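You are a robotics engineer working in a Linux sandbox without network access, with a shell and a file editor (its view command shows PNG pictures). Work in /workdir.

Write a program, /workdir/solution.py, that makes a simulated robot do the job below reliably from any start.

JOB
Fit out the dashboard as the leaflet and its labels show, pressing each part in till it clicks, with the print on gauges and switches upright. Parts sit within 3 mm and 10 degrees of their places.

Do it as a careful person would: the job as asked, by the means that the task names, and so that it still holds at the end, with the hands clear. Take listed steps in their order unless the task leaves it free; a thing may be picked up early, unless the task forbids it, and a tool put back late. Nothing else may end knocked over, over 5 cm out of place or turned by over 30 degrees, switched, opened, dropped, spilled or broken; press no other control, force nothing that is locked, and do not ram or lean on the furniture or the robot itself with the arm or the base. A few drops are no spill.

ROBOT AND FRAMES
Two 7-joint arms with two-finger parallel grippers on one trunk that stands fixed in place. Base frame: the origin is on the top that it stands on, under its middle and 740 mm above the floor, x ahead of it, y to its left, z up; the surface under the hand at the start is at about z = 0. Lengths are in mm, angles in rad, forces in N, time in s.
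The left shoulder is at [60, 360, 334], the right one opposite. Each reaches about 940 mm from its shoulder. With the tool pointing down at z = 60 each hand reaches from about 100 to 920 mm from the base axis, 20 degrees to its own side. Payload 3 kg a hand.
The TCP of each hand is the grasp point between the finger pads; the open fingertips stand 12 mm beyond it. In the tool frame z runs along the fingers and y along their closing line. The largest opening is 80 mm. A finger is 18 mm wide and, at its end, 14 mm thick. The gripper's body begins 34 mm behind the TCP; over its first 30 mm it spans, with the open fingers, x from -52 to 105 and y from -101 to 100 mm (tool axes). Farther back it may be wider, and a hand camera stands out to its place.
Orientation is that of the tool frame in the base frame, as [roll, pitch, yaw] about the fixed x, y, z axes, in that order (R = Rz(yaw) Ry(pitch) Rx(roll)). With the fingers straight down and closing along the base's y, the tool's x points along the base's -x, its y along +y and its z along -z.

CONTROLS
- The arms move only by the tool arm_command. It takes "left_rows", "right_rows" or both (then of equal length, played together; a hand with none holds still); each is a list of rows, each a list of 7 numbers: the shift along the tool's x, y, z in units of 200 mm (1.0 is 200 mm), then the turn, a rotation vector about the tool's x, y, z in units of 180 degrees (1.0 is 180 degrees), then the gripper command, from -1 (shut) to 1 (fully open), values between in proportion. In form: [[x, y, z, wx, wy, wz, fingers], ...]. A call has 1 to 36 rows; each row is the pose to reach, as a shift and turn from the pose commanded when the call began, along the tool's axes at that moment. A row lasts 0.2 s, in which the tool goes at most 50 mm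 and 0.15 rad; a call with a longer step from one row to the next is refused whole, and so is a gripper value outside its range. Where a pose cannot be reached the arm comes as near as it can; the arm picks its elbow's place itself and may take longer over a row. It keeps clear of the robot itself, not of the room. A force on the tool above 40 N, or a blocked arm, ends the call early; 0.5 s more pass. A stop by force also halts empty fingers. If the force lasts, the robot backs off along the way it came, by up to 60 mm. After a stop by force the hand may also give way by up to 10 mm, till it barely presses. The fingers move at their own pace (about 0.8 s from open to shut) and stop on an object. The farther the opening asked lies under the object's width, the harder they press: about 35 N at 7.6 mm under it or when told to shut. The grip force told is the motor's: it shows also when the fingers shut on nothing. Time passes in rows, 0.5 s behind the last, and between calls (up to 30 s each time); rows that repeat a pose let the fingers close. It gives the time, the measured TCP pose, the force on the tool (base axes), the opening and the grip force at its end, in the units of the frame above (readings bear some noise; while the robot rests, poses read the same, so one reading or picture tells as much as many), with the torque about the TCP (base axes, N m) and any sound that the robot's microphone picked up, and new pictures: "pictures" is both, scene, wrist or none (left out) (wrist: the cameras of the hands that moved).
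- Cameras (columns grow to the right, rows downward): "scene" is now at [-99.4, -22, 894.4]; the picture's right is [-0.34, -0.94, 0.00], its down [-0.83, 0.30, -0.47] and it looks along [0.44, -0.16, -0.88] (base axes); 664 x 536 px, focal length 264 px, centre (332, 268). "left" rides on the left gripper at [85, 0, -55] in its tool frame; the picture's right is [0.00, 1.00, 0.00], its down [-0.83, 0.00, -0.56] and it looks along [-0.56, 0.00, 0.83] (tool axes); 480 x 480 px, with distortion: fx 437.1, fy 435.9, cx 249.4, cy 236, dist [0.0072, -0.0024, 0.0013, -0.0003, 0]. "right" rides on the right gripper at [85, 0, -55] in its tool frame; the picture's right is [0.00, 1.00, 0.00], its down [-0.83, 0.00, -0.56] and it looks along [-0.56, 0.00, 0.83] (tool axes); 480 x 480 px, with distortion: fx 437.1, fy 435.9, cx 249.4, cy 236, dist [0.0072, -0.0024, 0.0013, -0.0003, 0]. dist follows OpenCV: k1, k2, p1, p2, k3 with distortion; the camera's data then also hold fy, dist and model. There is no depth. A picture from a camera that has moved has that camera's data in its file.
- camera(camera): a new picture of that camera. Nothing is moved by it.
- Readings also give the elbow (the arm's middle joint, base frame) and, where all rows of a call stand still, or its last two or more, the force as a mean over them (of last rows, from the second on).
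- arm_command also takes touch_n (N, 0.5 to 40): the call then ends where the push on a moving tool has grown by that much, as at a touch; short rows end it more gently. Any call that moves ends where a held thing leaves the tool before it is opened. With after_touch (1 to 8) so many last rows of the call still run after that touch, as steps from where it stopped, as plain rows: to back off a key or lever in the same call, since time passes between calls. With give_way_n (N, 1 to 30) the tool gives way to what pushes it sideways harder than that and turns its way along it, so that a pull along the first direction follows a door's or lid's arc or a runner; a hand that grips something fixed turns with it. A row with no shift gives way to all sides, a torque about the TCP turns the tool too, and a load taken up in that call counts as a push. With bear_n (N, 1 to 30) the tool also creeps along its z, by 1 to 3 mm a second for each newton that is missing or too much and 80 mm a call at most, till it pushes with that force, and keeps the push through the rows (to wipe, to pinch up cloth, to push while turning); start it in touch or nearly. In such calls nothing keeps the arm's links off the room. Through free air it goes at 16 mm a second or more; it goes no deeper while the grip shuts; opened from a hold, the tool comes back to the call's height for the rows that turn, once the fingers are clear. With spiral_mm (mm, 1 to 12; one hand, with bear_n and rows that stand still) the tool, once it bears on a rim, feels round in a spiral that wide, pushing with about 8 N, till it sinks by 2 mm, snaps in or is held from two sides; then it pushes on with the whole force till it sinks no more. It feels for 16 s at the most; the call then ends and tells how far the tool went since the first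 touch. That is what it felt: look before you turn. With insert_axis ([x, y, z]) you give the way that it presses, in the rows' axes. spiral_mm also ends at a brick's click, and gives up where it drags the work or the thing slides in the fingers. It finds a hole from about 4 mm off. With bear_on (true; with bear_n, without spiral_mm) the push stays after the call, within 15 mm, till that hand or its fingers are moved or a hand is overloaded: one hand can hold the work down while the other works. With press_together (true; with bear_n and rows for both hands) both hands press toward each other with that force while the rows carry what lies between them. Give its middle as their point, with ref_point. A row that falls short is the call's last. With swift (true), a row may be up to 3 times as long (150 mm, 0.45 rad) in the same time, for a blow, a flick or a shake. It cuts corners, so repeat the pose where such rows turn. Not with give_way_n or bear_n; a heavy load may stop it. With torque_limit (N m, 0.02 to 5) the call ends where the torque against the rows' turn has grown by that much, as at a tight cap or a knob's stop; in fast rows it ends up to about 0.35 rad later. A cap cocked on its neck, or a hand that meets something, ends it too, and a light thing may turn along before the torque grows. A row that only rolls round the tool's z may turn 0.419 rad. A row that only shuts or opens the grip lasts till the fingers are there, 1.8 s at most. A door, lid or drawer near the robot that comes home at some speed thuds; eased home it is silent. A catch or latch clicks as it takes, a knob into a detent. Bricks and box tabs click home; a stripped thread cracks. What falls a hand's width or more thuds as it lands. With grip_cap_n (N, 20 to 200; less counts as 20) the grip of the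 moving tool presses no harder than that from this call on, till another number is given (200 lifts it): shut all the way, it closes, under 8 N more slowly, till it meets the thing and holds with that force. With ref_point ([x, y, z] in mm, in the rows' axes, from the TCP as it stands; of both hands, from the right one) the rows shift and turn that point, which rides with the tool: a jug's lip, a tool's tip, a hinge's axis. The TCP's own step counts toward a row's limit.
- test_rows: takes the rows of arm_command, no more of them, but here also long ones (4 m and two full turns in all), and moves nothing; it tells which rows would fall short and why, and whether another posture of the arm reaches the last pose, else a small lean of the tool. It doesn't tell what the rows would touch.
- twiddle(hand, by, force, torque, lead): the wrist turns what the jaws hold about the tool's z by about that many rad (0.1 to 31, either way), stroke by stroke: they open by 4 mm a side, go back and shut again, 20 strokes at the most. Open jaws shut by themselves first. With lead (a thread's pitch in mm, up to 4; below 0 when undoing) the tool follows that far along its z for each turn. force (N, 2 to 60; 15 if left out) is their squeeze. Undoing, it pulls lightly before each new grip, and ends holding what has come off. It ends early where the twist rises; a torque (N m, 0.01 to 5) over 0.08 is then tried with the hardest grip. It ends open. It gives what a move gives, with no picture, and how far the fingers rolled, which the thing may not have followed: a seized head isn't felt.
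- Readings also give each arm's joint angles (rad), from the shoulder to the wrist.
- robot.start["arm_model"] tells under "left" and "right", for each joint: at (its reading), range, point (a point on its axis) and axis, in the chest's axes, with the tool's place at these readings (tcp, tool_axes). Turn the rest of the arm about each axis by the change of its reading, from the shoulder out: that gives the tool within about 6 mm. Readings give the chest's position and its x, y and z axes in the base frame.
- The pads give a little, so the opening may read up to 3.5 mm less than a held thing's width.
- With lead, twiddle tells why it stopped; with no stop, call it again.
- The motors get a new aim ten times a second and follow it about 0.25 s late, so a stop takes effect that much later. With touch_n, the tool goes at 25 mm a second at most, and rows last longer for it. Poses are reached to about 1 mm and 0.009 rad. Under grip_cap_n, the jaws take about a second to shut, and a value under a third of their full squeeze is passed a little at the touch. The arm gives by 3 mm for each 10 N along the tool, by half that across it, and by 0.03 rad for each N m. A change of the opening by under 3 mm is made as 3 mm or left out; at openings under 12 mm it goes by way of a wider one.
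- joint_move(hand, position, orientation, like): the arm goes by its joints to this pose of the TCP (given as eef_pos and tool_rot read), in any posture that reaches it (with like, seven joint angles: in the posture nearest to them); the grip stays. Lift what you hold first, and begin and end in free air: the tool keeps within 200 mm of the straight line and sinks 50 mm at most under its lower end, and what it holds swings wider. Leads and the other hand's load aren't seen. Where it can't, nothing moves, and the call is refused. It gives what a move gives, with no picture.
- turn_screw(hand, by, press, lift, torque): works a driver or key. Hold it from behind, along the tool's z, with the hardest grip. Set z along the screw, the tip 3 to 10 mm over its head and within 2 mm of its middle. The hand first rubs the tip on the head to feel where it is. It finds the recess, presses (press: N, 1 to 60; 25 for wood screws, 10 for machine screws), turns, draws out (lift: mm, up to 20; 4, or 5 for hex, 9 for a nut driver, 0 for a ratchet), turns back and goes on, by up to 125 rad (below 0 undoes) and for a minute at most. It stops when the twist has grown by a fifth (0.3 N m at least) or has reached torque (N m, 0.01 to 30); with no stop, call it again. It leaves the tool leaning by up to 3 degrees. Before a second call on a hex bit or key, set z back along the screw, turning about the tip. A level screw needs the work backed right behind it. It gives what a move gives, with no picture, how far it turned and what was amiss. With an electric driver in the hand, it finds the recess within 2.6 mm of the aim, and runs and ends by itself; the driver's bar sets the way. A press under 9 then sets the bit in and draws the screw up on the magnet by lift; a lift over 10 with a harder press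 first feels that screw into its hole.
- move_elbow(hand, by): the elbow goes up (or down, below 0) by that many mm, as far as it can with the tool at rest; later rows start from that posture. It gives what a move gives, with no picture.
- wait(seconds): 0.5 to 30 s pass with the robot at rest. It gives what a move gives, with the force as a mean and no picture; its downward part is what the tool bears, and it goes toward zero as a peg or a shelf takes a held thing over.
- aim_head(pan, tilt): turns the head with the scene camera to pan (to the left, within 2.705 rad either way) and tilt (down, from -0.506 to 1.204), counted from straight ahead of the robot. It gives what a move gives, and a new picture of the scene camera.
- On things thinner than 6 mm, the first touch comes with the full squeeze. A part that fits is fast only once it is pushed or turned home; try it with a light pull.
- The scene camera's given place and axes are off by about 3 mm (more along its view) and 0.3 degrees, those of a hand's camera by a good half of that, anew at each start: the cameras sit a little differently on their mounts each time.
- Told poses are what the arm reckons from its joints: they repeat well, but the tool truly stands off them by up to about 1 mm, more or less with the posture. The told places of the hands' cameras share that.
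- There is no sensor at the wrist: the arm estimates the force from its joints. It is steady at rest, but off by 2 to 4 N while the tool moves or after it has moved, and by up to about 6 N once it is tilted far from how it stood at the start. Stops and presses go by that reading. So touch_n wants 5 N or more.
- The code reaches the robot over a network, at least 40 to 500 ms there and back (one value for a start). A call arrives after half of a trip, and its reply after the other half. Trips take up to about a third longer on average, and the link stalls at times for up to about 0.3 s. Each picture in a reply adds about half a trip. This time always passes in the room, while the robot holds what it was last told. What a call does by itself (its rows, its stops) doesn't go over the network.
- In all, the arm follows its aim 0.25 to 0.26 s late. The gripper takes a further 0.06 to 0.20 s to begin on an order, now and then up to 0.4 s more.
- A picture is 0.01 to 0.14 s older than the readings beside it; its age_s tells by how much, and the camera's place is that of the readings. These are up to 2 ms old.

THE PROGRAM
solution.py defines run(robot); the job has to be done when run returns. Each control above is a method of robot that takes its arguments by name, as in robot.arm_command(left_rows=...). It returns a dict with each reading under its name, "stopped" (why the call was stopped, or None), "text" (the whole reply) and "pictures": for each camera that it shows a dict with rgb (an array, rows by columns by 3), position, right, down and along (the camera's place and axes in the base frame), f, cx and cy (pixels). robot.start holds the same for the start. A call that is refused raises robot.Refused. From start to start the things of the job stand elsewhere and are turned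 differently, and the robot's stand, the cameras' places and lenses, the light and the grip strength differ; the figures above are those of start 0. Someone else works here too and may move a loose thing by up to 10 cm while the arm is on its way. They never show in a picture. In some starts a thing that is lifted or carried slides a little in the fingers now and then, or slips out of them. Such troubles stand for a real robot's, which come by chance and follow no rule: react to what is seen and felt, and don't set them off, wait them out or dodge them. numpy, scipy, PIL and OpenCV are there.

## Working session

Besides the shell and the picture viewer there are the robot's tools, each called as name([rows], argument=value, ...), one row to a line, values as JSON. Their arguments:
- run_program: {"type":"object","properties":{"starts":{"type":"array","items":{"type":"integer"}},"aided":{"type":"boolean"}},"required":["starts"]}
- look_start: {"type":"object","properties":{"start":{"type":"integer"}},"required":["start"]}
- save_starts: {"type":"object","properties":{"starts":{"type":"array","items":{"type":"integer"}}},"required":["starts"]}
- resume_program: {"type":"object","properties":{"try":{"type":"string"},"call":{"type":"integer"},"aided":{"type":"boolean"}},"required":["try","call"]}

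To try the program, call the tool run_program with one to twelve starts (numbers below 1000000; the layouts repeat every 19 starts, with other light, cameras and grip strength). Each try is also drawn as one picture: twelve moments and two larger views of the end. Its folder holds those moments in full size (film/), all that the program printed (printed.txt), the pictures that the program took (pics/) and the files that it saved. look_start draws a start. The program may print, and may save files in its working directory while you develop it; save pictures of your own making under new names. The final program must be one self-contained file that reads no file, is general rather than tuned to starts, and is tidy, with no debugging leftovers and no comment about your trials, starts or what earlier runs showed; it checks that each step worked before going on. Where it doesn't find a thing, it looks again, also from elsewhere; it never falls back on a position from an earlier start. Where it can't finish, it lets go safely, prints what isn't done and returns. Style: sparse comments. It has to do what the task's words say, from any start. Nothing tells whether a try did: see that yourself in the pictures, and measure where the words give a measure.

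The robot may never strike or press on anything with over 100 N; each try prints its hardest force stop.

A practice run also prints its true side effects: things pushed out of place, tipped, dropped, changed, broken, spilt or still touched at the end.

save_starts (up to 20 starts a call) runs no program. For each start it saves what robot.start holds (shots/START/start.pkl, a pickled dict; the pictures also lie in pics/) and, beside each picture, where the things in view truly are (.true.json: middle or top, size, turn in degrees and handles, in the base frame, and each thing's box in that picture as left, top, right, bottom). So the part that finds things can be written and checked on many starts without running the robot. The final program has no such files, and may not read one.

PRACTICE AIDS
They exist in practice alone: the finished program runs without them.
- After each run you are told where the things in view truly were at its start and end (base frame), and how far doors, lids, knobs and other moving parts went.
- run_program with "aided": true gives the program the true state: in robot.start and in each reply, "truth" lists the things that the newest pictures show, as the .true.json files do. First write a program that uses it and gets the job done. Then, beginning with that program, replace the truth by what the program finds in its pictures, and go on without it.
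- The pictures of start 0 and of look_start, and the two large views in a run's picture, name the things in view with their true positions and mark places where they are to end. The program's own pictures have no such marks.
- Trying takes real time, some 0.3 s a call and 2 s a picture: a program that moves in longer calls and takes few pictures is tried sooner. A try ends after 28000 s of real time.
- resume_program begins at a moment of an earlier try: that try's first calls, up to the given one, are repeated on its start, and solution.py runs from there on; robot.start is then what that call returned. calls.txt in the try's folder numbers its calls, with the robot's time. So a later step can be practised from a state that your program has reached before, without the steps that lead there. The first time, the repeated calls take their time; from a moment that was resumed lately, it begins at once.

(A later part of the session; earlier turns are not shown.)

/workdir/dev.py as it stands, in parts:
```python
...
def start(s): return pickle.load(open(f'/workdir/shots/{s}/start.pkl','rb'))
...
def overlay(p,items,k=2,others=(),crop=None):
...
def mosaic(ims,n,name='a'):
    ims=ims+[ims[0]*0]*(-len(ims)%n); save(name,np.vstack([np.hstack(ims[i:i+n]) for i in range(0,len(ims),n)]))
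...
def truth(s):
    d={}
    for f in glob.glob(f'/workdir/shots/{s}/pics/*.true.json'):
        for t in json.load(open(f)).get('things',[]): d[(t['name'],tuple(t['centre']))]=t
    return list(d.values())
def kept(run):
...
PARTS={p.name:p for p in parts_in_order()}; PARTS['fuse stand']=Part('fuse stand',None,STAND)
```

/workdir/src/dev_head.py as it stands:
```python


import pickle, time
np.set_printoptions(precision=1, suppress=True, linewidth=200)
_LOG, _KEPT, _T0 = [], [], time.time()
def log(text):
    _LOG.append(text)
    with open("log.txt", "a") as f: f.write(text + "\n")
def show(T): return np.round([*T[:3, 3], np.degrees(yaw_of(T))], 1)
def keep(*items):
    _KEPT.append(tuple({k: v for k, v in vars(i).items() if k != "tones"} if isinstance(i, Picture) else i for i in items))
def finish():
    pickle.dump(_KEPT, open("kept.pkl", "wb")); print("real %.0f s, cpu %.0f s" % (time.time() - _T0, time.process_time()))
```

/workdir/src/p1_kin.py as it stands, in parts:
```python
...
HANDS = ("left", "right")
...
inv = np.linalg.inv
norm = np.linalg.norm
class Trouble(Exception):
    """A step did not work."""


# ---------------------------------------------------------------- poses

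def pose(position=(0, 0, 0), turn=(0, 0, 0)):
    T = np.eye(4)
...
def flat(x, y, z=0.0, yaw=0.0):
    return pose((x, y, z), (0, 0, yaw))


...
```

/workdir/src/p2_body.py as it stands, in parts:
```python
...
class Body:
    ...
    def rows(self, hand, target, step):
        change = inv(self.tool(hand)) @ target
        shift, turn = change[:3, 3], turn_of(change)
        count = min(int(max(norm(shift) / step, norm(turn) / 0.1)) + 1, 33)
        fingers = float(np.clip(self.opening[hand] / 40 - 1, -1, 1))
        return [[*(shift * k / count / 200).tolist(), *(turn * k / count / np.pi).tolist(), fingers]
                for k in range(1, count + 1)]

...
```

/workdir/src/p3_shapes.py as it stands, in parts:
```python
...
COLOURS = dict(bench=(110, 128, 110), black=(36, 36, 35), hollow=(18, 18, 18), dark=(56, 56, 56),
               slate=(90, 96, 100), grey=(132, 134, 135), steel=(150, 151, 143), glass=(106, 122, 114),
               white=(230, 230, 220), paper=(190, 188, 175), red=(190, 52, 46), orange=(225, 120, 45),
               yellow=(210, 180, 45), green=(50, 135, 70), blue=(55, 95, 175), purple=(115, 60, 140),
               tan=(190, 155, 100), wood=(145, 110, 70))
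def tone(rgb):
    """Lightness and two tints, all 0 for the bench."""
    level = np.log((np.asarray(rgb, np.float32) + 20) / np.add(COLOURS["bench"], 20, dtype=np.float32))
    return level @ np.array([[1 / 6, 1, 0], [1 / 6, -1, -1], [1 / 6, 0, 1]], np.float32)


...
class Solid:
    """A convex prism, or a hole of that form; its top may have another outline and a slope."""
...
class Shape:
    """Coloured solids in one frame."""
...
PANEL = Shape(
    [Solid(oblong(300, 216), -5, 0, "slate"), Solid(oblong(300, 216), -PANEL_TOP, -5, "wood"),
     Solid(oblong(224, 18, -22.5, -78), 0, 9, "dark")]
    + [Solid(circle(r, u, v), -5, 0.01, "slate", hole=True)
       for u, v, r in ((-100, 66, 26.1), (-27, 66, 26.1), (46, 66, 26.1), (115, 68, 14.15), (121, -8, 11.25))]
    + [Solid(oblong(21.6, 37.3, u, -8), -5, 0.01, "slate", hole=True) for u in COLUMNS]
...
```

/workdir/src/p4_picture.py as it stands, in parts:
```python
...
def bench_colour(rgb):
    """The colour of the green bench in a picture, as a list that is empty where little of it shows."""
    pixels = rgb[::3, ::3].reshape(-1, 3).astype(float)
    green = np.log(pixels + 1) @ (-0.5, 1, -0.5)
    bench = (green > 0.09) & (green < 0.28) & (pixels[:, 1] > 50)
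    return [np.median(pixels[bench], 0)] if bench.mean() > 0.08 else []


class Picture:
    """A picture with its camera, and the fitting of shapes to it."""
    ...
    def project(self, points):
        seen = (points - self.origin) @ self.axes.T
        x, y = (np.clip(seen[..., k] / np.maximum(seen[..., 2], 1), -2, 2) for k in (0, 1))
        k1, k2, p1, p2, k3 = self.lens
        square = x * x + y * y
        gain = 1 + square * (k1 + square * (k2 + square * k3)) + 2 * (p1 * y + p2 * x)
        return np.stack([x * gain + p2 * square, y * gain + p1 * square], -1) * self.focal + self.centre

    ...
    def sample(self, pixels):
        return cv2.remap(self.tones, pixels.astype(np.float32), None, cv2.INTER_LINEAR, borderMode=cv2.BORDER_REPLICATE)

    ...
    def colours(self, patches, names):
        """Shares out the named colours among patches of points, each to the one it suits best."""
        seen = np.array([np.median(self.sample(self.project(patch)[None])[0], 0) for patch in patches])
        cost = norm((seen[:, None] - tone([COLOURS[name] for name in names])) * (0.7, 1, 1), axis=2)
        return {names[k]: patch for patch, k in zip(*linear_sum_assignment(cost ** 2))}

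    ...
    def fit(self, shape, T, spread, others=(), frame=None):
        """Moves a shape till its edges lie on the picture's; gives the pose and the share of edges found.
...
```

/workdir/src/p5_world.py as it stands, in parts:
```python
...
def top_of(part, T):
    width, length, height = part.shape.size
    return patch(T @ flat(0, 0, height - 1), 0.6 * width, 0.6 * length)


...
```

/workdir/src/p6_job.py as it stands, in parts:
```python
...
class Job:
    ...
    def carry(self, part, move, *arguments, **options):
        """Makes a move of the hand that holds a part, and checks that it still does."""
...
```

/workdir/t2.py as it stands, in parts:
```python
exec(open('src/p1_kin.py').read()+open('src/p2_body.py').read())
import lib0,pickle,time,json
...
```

```bash
cd /workdir && cat > t12.py <<'E'
from dev import *
ims=[]
for s in range(0,16):
  for h in HANDS:
    im=start(s)['pictures'][h]['rgb']
    ims.append(cv2.resize(np.hstack([im[330:,:110],im[330:,-110:]]),None,fx=1.3,fy=1.3))
mosaic(ims,6)
E
python t12.py
```

```text
(no output)
```

View /workdir/v/a.png

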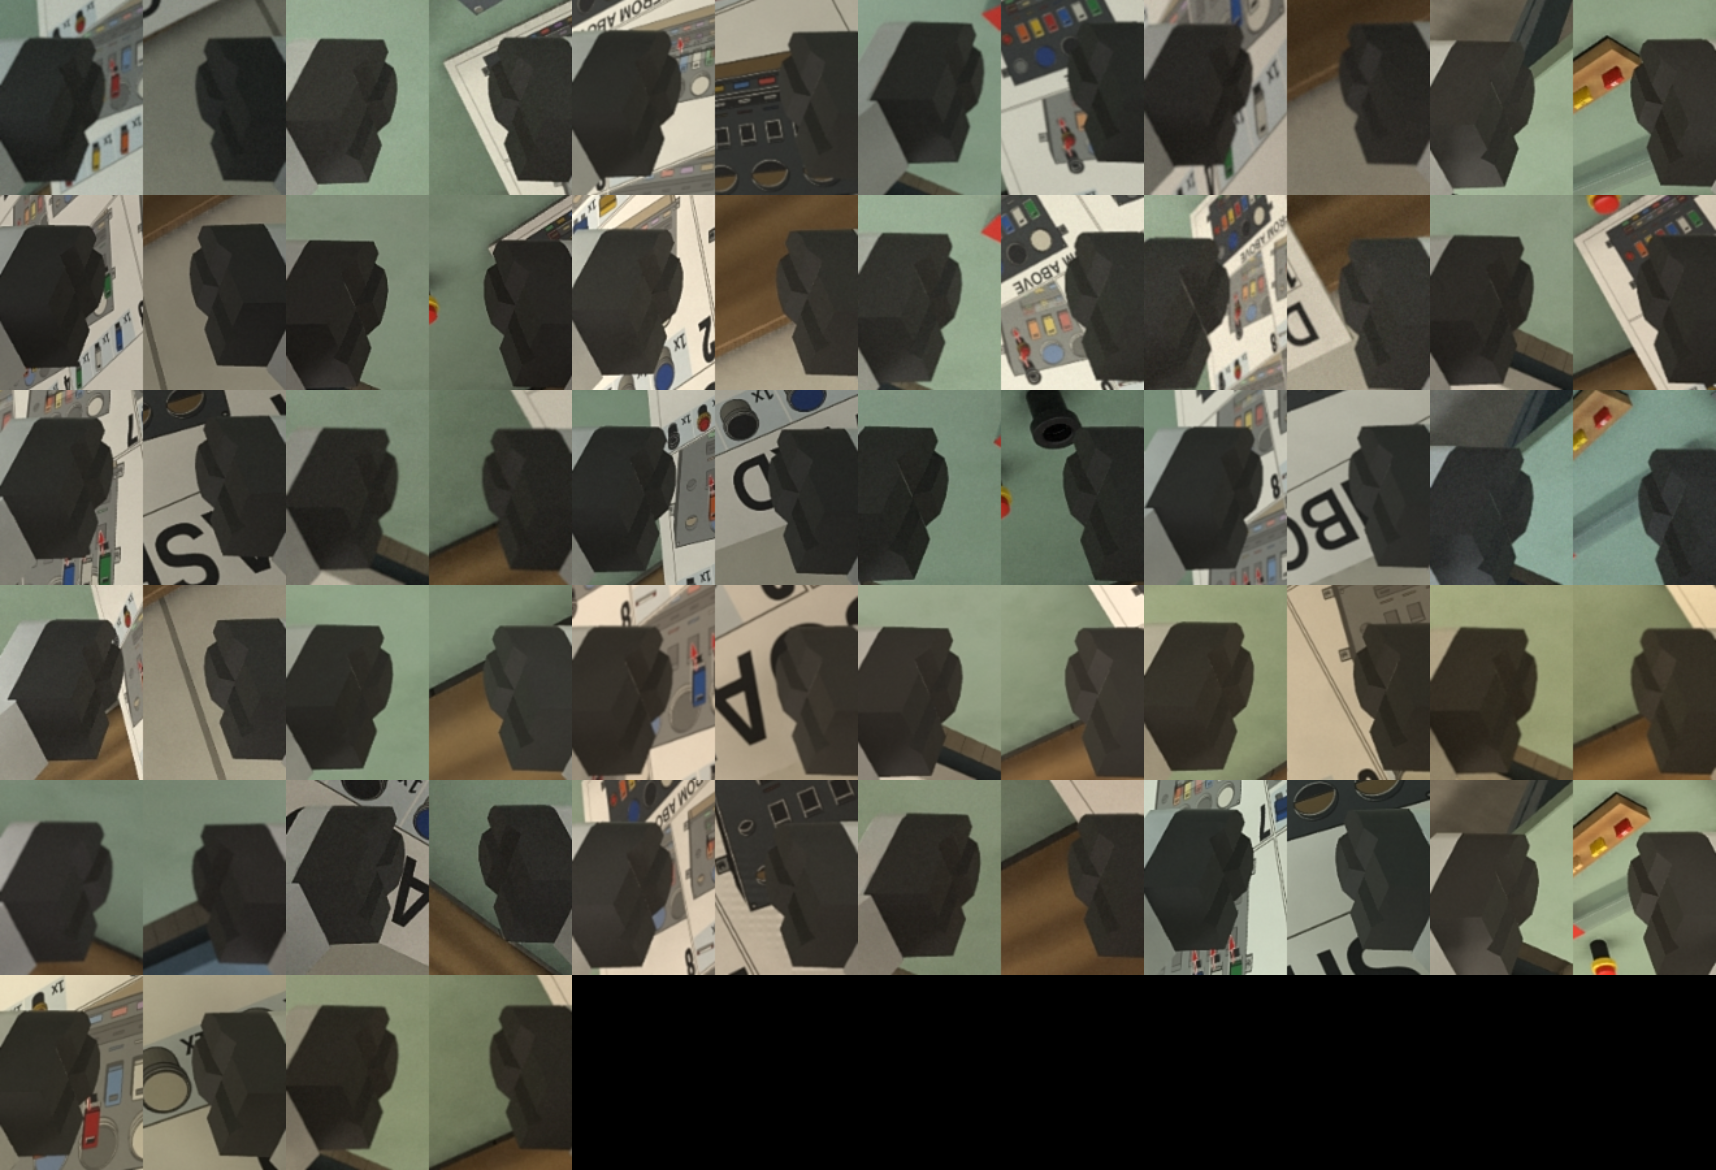

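```bash
cd /workdir && cat > t13.py <<'E'
from dev import *
raw=[[(52.8,29.4),(41.8,29.6),(40.8,31.4),(41.3,33.3),(46,40),(58.5,38.8)],
     [(41.3,33.3),(39.7,34.5),(39.1,37.5),(39.5,41.1),(40.3,43.8),(42.8,46.0),(57,48),(58.5,38.8)],
     [(42.8,45.5),(42.0,48.4),(43.9,54.0),(54,54),(57,48)]]
def pads(dx,dy,k,D=92):
    S=[]
    for piece in raw:
        P=(np.array(piece)+(dx,dy))*k*D/100
        for side in (1,-1):
            Q=(P*(side,1))[::-side]
            S.append(Solid(Q,D,D+0.01,'black'))
    return Shape(S,0.8)
def est(d,shape):
    p=Picture(d,(bench_colour(d['rgb']) or [np.array(COLOURS['bench'])])[0]); p.rgb=d['rgb']
    C=np.eye(4); C[:3,:3]=p.axes.T; C[:3,3]=p.origin
    T,f=p.fit(shape,C,np.array([2,2,2.5,0,0,0.003]),frame=C)
    return p,T,f,-(inv(C)@T)[:3,3]
if __name__=='__main__':
    shape=pads(*map(float,sys.argv[1:4])); out=[]; ims=[]
    for s in range(38):
        for h in HANDS:
            t=time.time(); p,T,f,o=est(start(s)['pictures'][h],shape); out.append([*o,f])
            if s<6: im=overlay(p,[(shape,T)]); ims.append(np.hstack([im[660:,:220],im[660:,-220:]]))
    out=np.array(out); np.set_printoptions(precision=2); print(out[:16].T, np.sort(out[:,3])[:10], np.median(out,0),out.mean(0),out.std(0),time.time()-t,sep='\n'); mosaic(ims,4)
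E
python t13.py 0 0 1
```

```text
[[ 1.02 -0.08 -0.41 -2.15  0.75  0.62  1.53  1.   -0.3   0.17  2.52  0.12  0.31  0.29  0.92  1.34]
 [ 0.21  0.12  1.87  2.24  2.24  0.2   1.16 -0.72  0.92  1.04  0.44  0.6   1.4  -0.38  0.38  1.84]
 [-3.48 -3.44 -1.7  -5.35 -4.37 -2.29 -4.87 -2.29 -2.93 -0.74  0.39 -0.62 -5.48 -5.   -3.06  1.67]
 [ 0.77  0.68  0.62  0.69  0.72  0.67  0.71  0.71  0.65  0.77  0.69  0.68  0.69  0.73  0.65  0.73]]
[0.51 0.55 0.6  0.6  0.62 0.64 0.64 0.64 0.65 0.65]
[ 0.4   0.6  -3.19  0.7 ]
[ 0.26  0.6  -3.07  0.7 ]
[1.03 1.02 1.99 0.06]
0.03480863571166992
```

View /workdir/v/a.png

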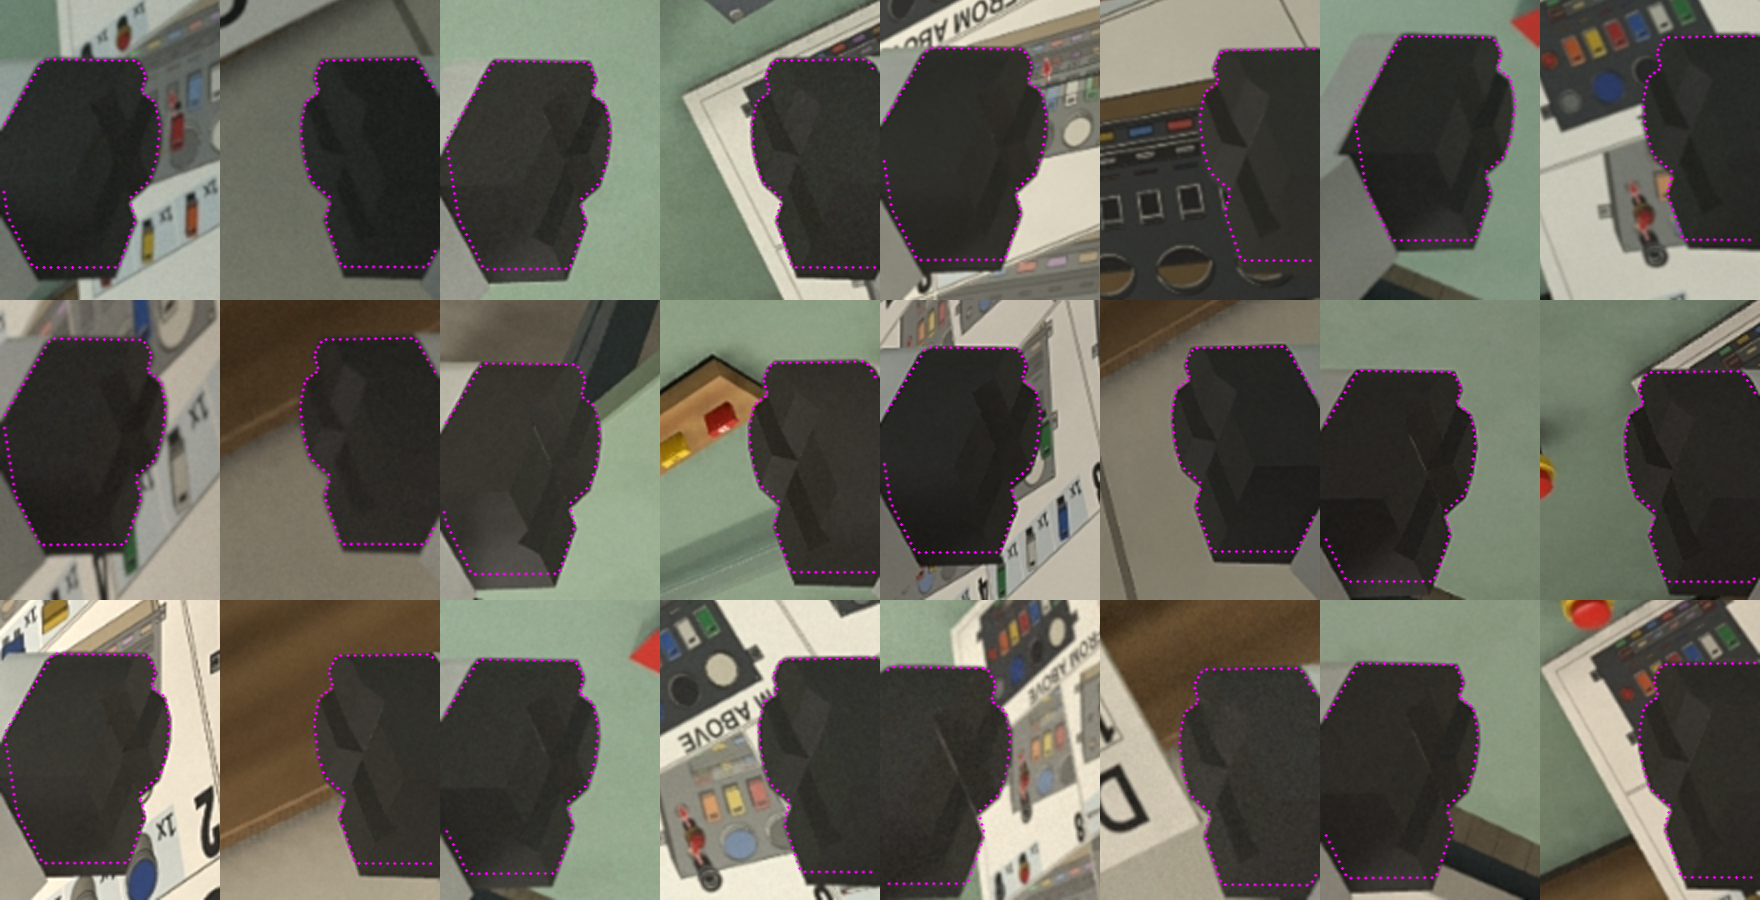

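```bash
cd /workdir && sed -i 's/(43.9,54.0),(54,54)/(44.1,55.1),(53.3,55.1)/' t13.py && python t13.py 0 -0.6 0.968 | tail -5 && python - <<'E'
from dev import *
for s in (0,1,2,3,5):
    for t in truth(s):
        if 'panel' in t['name'] or 'dash' in t['name'] or 'cover' in t['name']: print(s,t['name'],t['centre'],t.get('turn'),t.get('size'))
E
tail -30 runs/015_start2/printed.txt | cut -c1-300; ls runs/015_start2/pics | head
```

```text
[0.7  0.71 0.72 0.73 0.73 0.73 0.73 0.73 0.74 0.74]
[ 0.41 -0.04 -0.03  0.83]
[ 0.28 -0.01  0.09  0.83]
[0.99 0.98 1.94 0.06]
0.04538393020629883
0 fuse cover [638.0, -516.0, 13.0] None [231.0, 25.0, 26.0]
1 fuse cover [711.0, -556.0, 13.0] None [231.0, 25.0, 26.0]
2 fuse cover [704.0, -549.0, 13.0] None [231.0, 25.0, 26.0]
3 fuse cover [663.0, -544.0, 13.0] None [231.0, 25.0, 26.0]
5 fuse cover [684.0, -514.0, 13.0] None [231.0, 25.0, 26.0]
real 544 s, cpu 48 s
Not done: []
000_left.json
000_left.png
000_right.json
000_right.png
000_scene.json
000_scene.png
001_scene.json
001_scene.png
005_right.json
005_right.png
```

```bash
cd /workdir && cat > t14.py <<'E'
from t13 import *
shape=pads(0,-0.6,0.968)
for s in (1,2,3,5):
    off={h:est(start(s)['pictures'][h],shape)[3] for h in HANDS}
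    K=kept(f'015_start{s}'); rows=[]
    for k in K:
        if k[0]!='hand': continue
        _,name,p,tool,hold,T,panel,width=k
        # which hand: by cx
        h=[h for h in HANDS if abs(start(s)['pictures'][h]['cx']-p.centre[0])<1e-6 and abs(start(s)['pictures'][h]['f']-p.focal[0])<1e-6]
        rows.append((name,p,tool,T,panel))
    lg=[l for l in open(f'runs/015_start{s}/log.txt') if ': t ' in l]
    res={h:[] for h in HANDS}
    for name,p,tool,T,panel in rows:
        h=[l for l in lg if l.startswith(name)][-1].split(': t ')[1].split()[1]
        c=tool[:3,3]; fr=flat(c[0],c[1],46)
        if norm(c[:2]-panel[:2,3])>200: continue
        a=[]
        for corr in (0,1):
            o=p.origin.copy(); p.origin=o+corr*off[h]@p.axes
            P,f=p.fit(PANEL,panel,np.array([3,3,3,.004,.004,.005]),[(PARTS[name].shape,T)],fr); p.origin=o
            a+=list(carry(P@inv(panel),fr[:3,3])-fr[:3,3]+panel[:3,3])
        res[h].append(a)
    for h in HANDS:
        if res[h]: R=np.array(res[h]); print(s,h,off[h],len(R),'mean',R.mean(0),'sd',R.std(0))
E
python t14.py
```

```text
1 left [-0.4  1.3  1.5] 4 mean [ 451.2 -299.7   44.6  449.6 -300.7   44.1] sd [0.2 0.2 0.4 0.3 0.3 0.4]
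1 right [-2.1  1.7 -2.2] 3 mean [ 447.7 -299.9   42.6  448.9 -301.3   45.3] sd [0.4 0.9 0.2 0.4 0.2 0.2]
2 left [ 0.7  1.7 -1.3] 6 mean [ 449.4 -300.2   42.7  448.9 -300.3   44.7] sd [1.  0.3 0.4 0.4 0.5 0.3]
2 right [ 0.6 -0.4  1. ] 13 mean [ 447.9 -301.3   45.9  448.  -301.1   45.1] sd [0.9 1.2 0.5 0.8 1.3 0.5]
3 left [ 1.5  0.5 -1.6] 5 mean [ 447.6 -300.3   42.6  447.8 -300.1   43.9] sd [1.2 1.2 0.6 0.2 0.2 0.2]
3 right [ 0.9 -1.2  0.8] 13 mean [ 450.1 -300.9   47.   450.  -300.4   45.7] sd [0.7 0.9 0.4 0.4 0.3 0.4]
5 left [ 2.4 -0.1  3.5] 3 mean [ 446.5 -300.1   47.9  448.7 -300.7   45.2] sd [1.5 1.4 0.3 0.3 0.3 0.3]
5 right [0.1 0.  2.6] 15 mean [ 448.3 -301.8   47.3  448.4 -301.5   45.4] sd [0.9 1.5 0.7 0.7 0.9 0.8]
```

```bash
cd /workdir && cat > t15.py <<'E'
from dev import *
np.set_printoptions(precision=2)
R={}
for s in (1,2,3,5):
    tr=[t for t in truth(s)]
    for k in kept(f'015_start{s}'):
        if k[0]=='see' and k[5]>0.6 and PARTS[k[1]].colour:
            p,T=k[2],k[3]; part=PARTS[k[1]]
            R.setdefault((k[1],s),[]).append(np.median(p.sample(p.project(top_of(part,T))[None])[0],0))
for (n,s),v in sorted(R.items()):
    v=np.array(v); print(n,s,len(v),tone(COLOURS[PARTS[n].colour]),np.median(v,0),v.min(0),v.max(0))
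E
python t15.py
```

```text
ANCHOR switch 1 1 [0.3  0.13 0.09] [0.16 0.12 0.09] [0.16 0.12 0.09] [0.16 0.12 0.09]
ANCHOR switch 2 2 [0.3  0.13 0.09] [0.26 0.13 0.1 ] [0.26 0.13 0.1 ] [0.27 0.13 0.1 ]
ANCHOR switch 3 2 [0.3  0.13 0.09] [0.3  0.13 0.1 ] [0.26 0.13 0.1 ] [0.35 0.13 0.1 ]
ANCHOR switch 5 2 [0.3  0.13 0.09] [0.27 0.12 0.09] [0.24 0.11 0.09] [0.29 0.12 0.09]
BILGE switch 1 2 [-0.07 -0.3   0.66] [-0.06 -0.27  0.58] [-0.08 -0.27  0.57] [-0.05 -0.26  0.58]
BILGE switch 2 2 [-0.07 -0.3   0.66] [-0.05 -0.16  0.54] [-0.05 -0.21  0.52] [-0.04 -0.11  0.56]
BILGE switch 3 3 [-0.07 -0.3   0.66] [-0.05 -0.17  0.54] [-0.08 -0.28  0.53] [-0.04 -0.15  0.61]
BILGE switch 5 2 [-0.07 -0.3   0.66] [-0.03 -0.23  0.57] [-0.06 -0.26  0.57] [-0.   -0.2   0.58]
DECK switch 1 58 [ 0.03  0.27 -0.99] [ 0.05  0.26 -0.52] [-0.12  0.26 -0.63] [ 0.11  0.68 -0.4 ]
DECK switch 2 3 [ 0.03  0.27 -0.99] [ 0.03  0.27 -0.88] [-0.07  0.25 -0.96] [ 0.06  0.28 -0.6 ]
DECK switch 3 12 [ 0.03  0.27 -0.99] [ 0.07  0.27 -0.63] [-0.04  0.26 -0.84] [ 0.11  0.28 -0.5 ]
DECK switch 5 2 [ 0.03  0.27 -0.99] [ 0.08  0.24 -0.66] [ 0.08  0.21 -0.67] [ 0.08  0.27 -0.65]
FUEL gauge 1 2 [0.3  0.13 0.09] [0.18 0.15 0.05] [0.15 0.14 0.05] [0.22 0.15 0.06]
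FUEL gauge 2 1 [0.3  0.13 0.09] [0.22 0.13 0.07] [0.22 0.13 0.07] [0.22 0.13 0.07]
FUEL gauge 3 2 [0.3  0.13 0.09] [0.25 0.14 0.06] [0.23 0.14 0.06] [0.27 0.15 0.06]
FUEL gauge 5 2 [0.3  0.13 0.09] [0.21 0.12 0.07] [0.17 0.09 0.07] [0.24 0.14 0.07]
HORN switch 1 3 [-0.15  1.2   0.04] [-0.13  0.97  0.06] [-0.21  0.93  0.03] [-0.09  1.08  0.06]
HORN switch 2 1 [-0.15  1.2   0.04] [-0.11  0.97  0.06] [-0.11  0.97  0.06] [-0.11  0.97  0.06]
HORN switch 3 18 [-0.15  1.2   0.04] [-0.14  0.68  0.04] [-0.62  0.12 -0.46] [-0.02  1.05  0.08]
HORN switch 5 2 [-0.15  1.2   0.04] [-0.15  0.97  0.05] [-0.15  0.95  0.05] [-0.15  0.98  0.05]
NAV switch 1 2 [-0.16 -0.67 -0.41] [-0.09 -0.4  -0.28] [-0.15 -0.49 -0.34] [-0.02 -0.3  -0.22]
NAV switch 2 2 [-0.16 -0.67 -0.41] [-0.09 -0.41 -0.29] [-0.1  -0.42 -0.29] [-0.08 -0.4  -0.28]
NAV switch 3 2 [-0.16 -0.67 -0.41] [-0.1  -0.39 -0.27] [-0.12 -0.39 -0.28] [-0.08 -0.39 -0.27]
NAV switch 5 1 [-0.16 -0.67 -0.41] [-0.03 -0.31 -0.21] [-0.03 -0.31 -0.21] [-0.03 -0.31 -0.21]
PUMP switch 1 8 [-0.02  0.69 -0.64] [-0.04  0.67 -0.5 ] [-0.12  0.65 -0.51] [-0.01  0.68 -0.41]
PUMP switch 2 2 [-0.02  0.69 -0.64] [-0.05  0.68 -0.43] [-0.09  0.67 -0.45] [-0.02  0.7  -0.4 ]
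PUMP switch 3 4 [-0.02  0.69 -0.64] [-0.02  0.62 -0.26] [-0.08  0.61 -0.31] [-0.01  0.64 -0.25]
PUMP switch 5 2 [-0.02  0.69 -0.64] [-0.06  0.66 -0.46] [-0.12  0.58 -0.62] [ 0.    0.74 -0.31]
TRIM gauge 1 2 [-0.07 -0.3   0.66] [-0.15 -0.23  0.66] [-0.15 -0.24  0.65] [-0.14 -0.22  0.66]
TRIM gauge 2 2 [-0.07 -0.3   0.66] [-0.11 -0.18  0.62] [-0.13 -0.19  0.59] [-0.08 -0.16  0.64]
TRIM gauge 3 2 [-0.07 -0.3   0.66] [-0.2  -0.27  0.66] [-0.2  -0.33  0.64] [-0.19 -0.21  0.68]
TRIM gauge 5 2 [-0.07 -0.3   0.66] [-0.14 -0.17  0.62] [-0.15 -0.18  0.61] [-0.14 -0.17  0.62]
VOLTS gauge 1 2 [-0.29  0.13  0.13] [-0.38  0.15  0.06] [-0.38  0.15  0.06] [-0.38  0.15  0.06]
VOLTS gauge 2 2 [-0.29  0.13  0.13] [-0.44  0.15  0.05] [-0.48  0.15  0.04] [-0.4   0.16  0.05]
VOLTS gauge 3 2 [-0.29  0.13  0.13] [-0.47  0.16  0.06] [-0.55  0.16  0.06] [-0.39  0.16  0.07]
VOLTS gauge 5 2 [-0.29  0.13  0.13] [-0.39  0.16  0.06] [-0.42  0.16  0.06] [-0.37  0.16  0.07]
```

```bash
cd /workdir && cp -r src src_v1 && python - <<'E'
import re
def sub(f,a,b,n=1):
    s=open(f).read(); assert s.count(a)>=1,(f,a); open(f,'w').write(s.replace(a,b) if n==0 else s.replace(a,b,n))
import numpy as np
raw=[[(52.8,29.4),(41.8,29.6),(40.8,31.4),(41.3,33.3),(46,40),(58.5,38.8)],
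     [(41.3,33.3),(39.7,34.5),(39.1,37.5),(39.5,41.1),(40.3,43.8),(42.8,46.0),(57,48),(58.5,38.8)],
     [(42.8,45.5),(42.0,48.4),(44.1,55.1),(53.3,55.1),(57,48)]]
for r in raw: print([tuple(float(x) for x in np.round((np.array(p)+(0,-0.6))*0.968*0.92,1)) for p in r[::-1]])
sub('src/p1_kin.py','''    """A step did not work."""
''','''    """A step did not work."""


class Slip(Exception):
    """The held part has left the hand."""
''')
sub('src/p4_picture.py','''        cost = norm((seen[:, None] - tone([COLOURS[name] for name in names])) * (0.7, 1, 1), axis=2)
''','''        pure = tone([COLOURS[name] for name in names])
        faded = [pure + glare * (tone(COLOURS["white"]) - pure) * (0, 1, 1) for glare in (0, 0.15, 0.3, 0.45)]
        cost = norm((seen[:, None, None] - faded) * (0.7, 1, 1), axis=3).min(1)
''')
E
```

```text
[(52.1, 34.0), (41.0, 35.1), (36.8, 29.1), (36.3, 27.4), (37.2, 25.8), (47.0, 25.6)]
[(52.1, 34.0), (50.8, 42.2), (38.1, 40.4), (35.9, 38.5), (35.2, 36.1), (34.8, 32.9), (35.4, 30.2), (36.8, 29.1)]
[(50.8, 42.2), (47.5, 48.5), (39.3, 48.5), (37.4, 42.6), (38.1, 40.0)]
```

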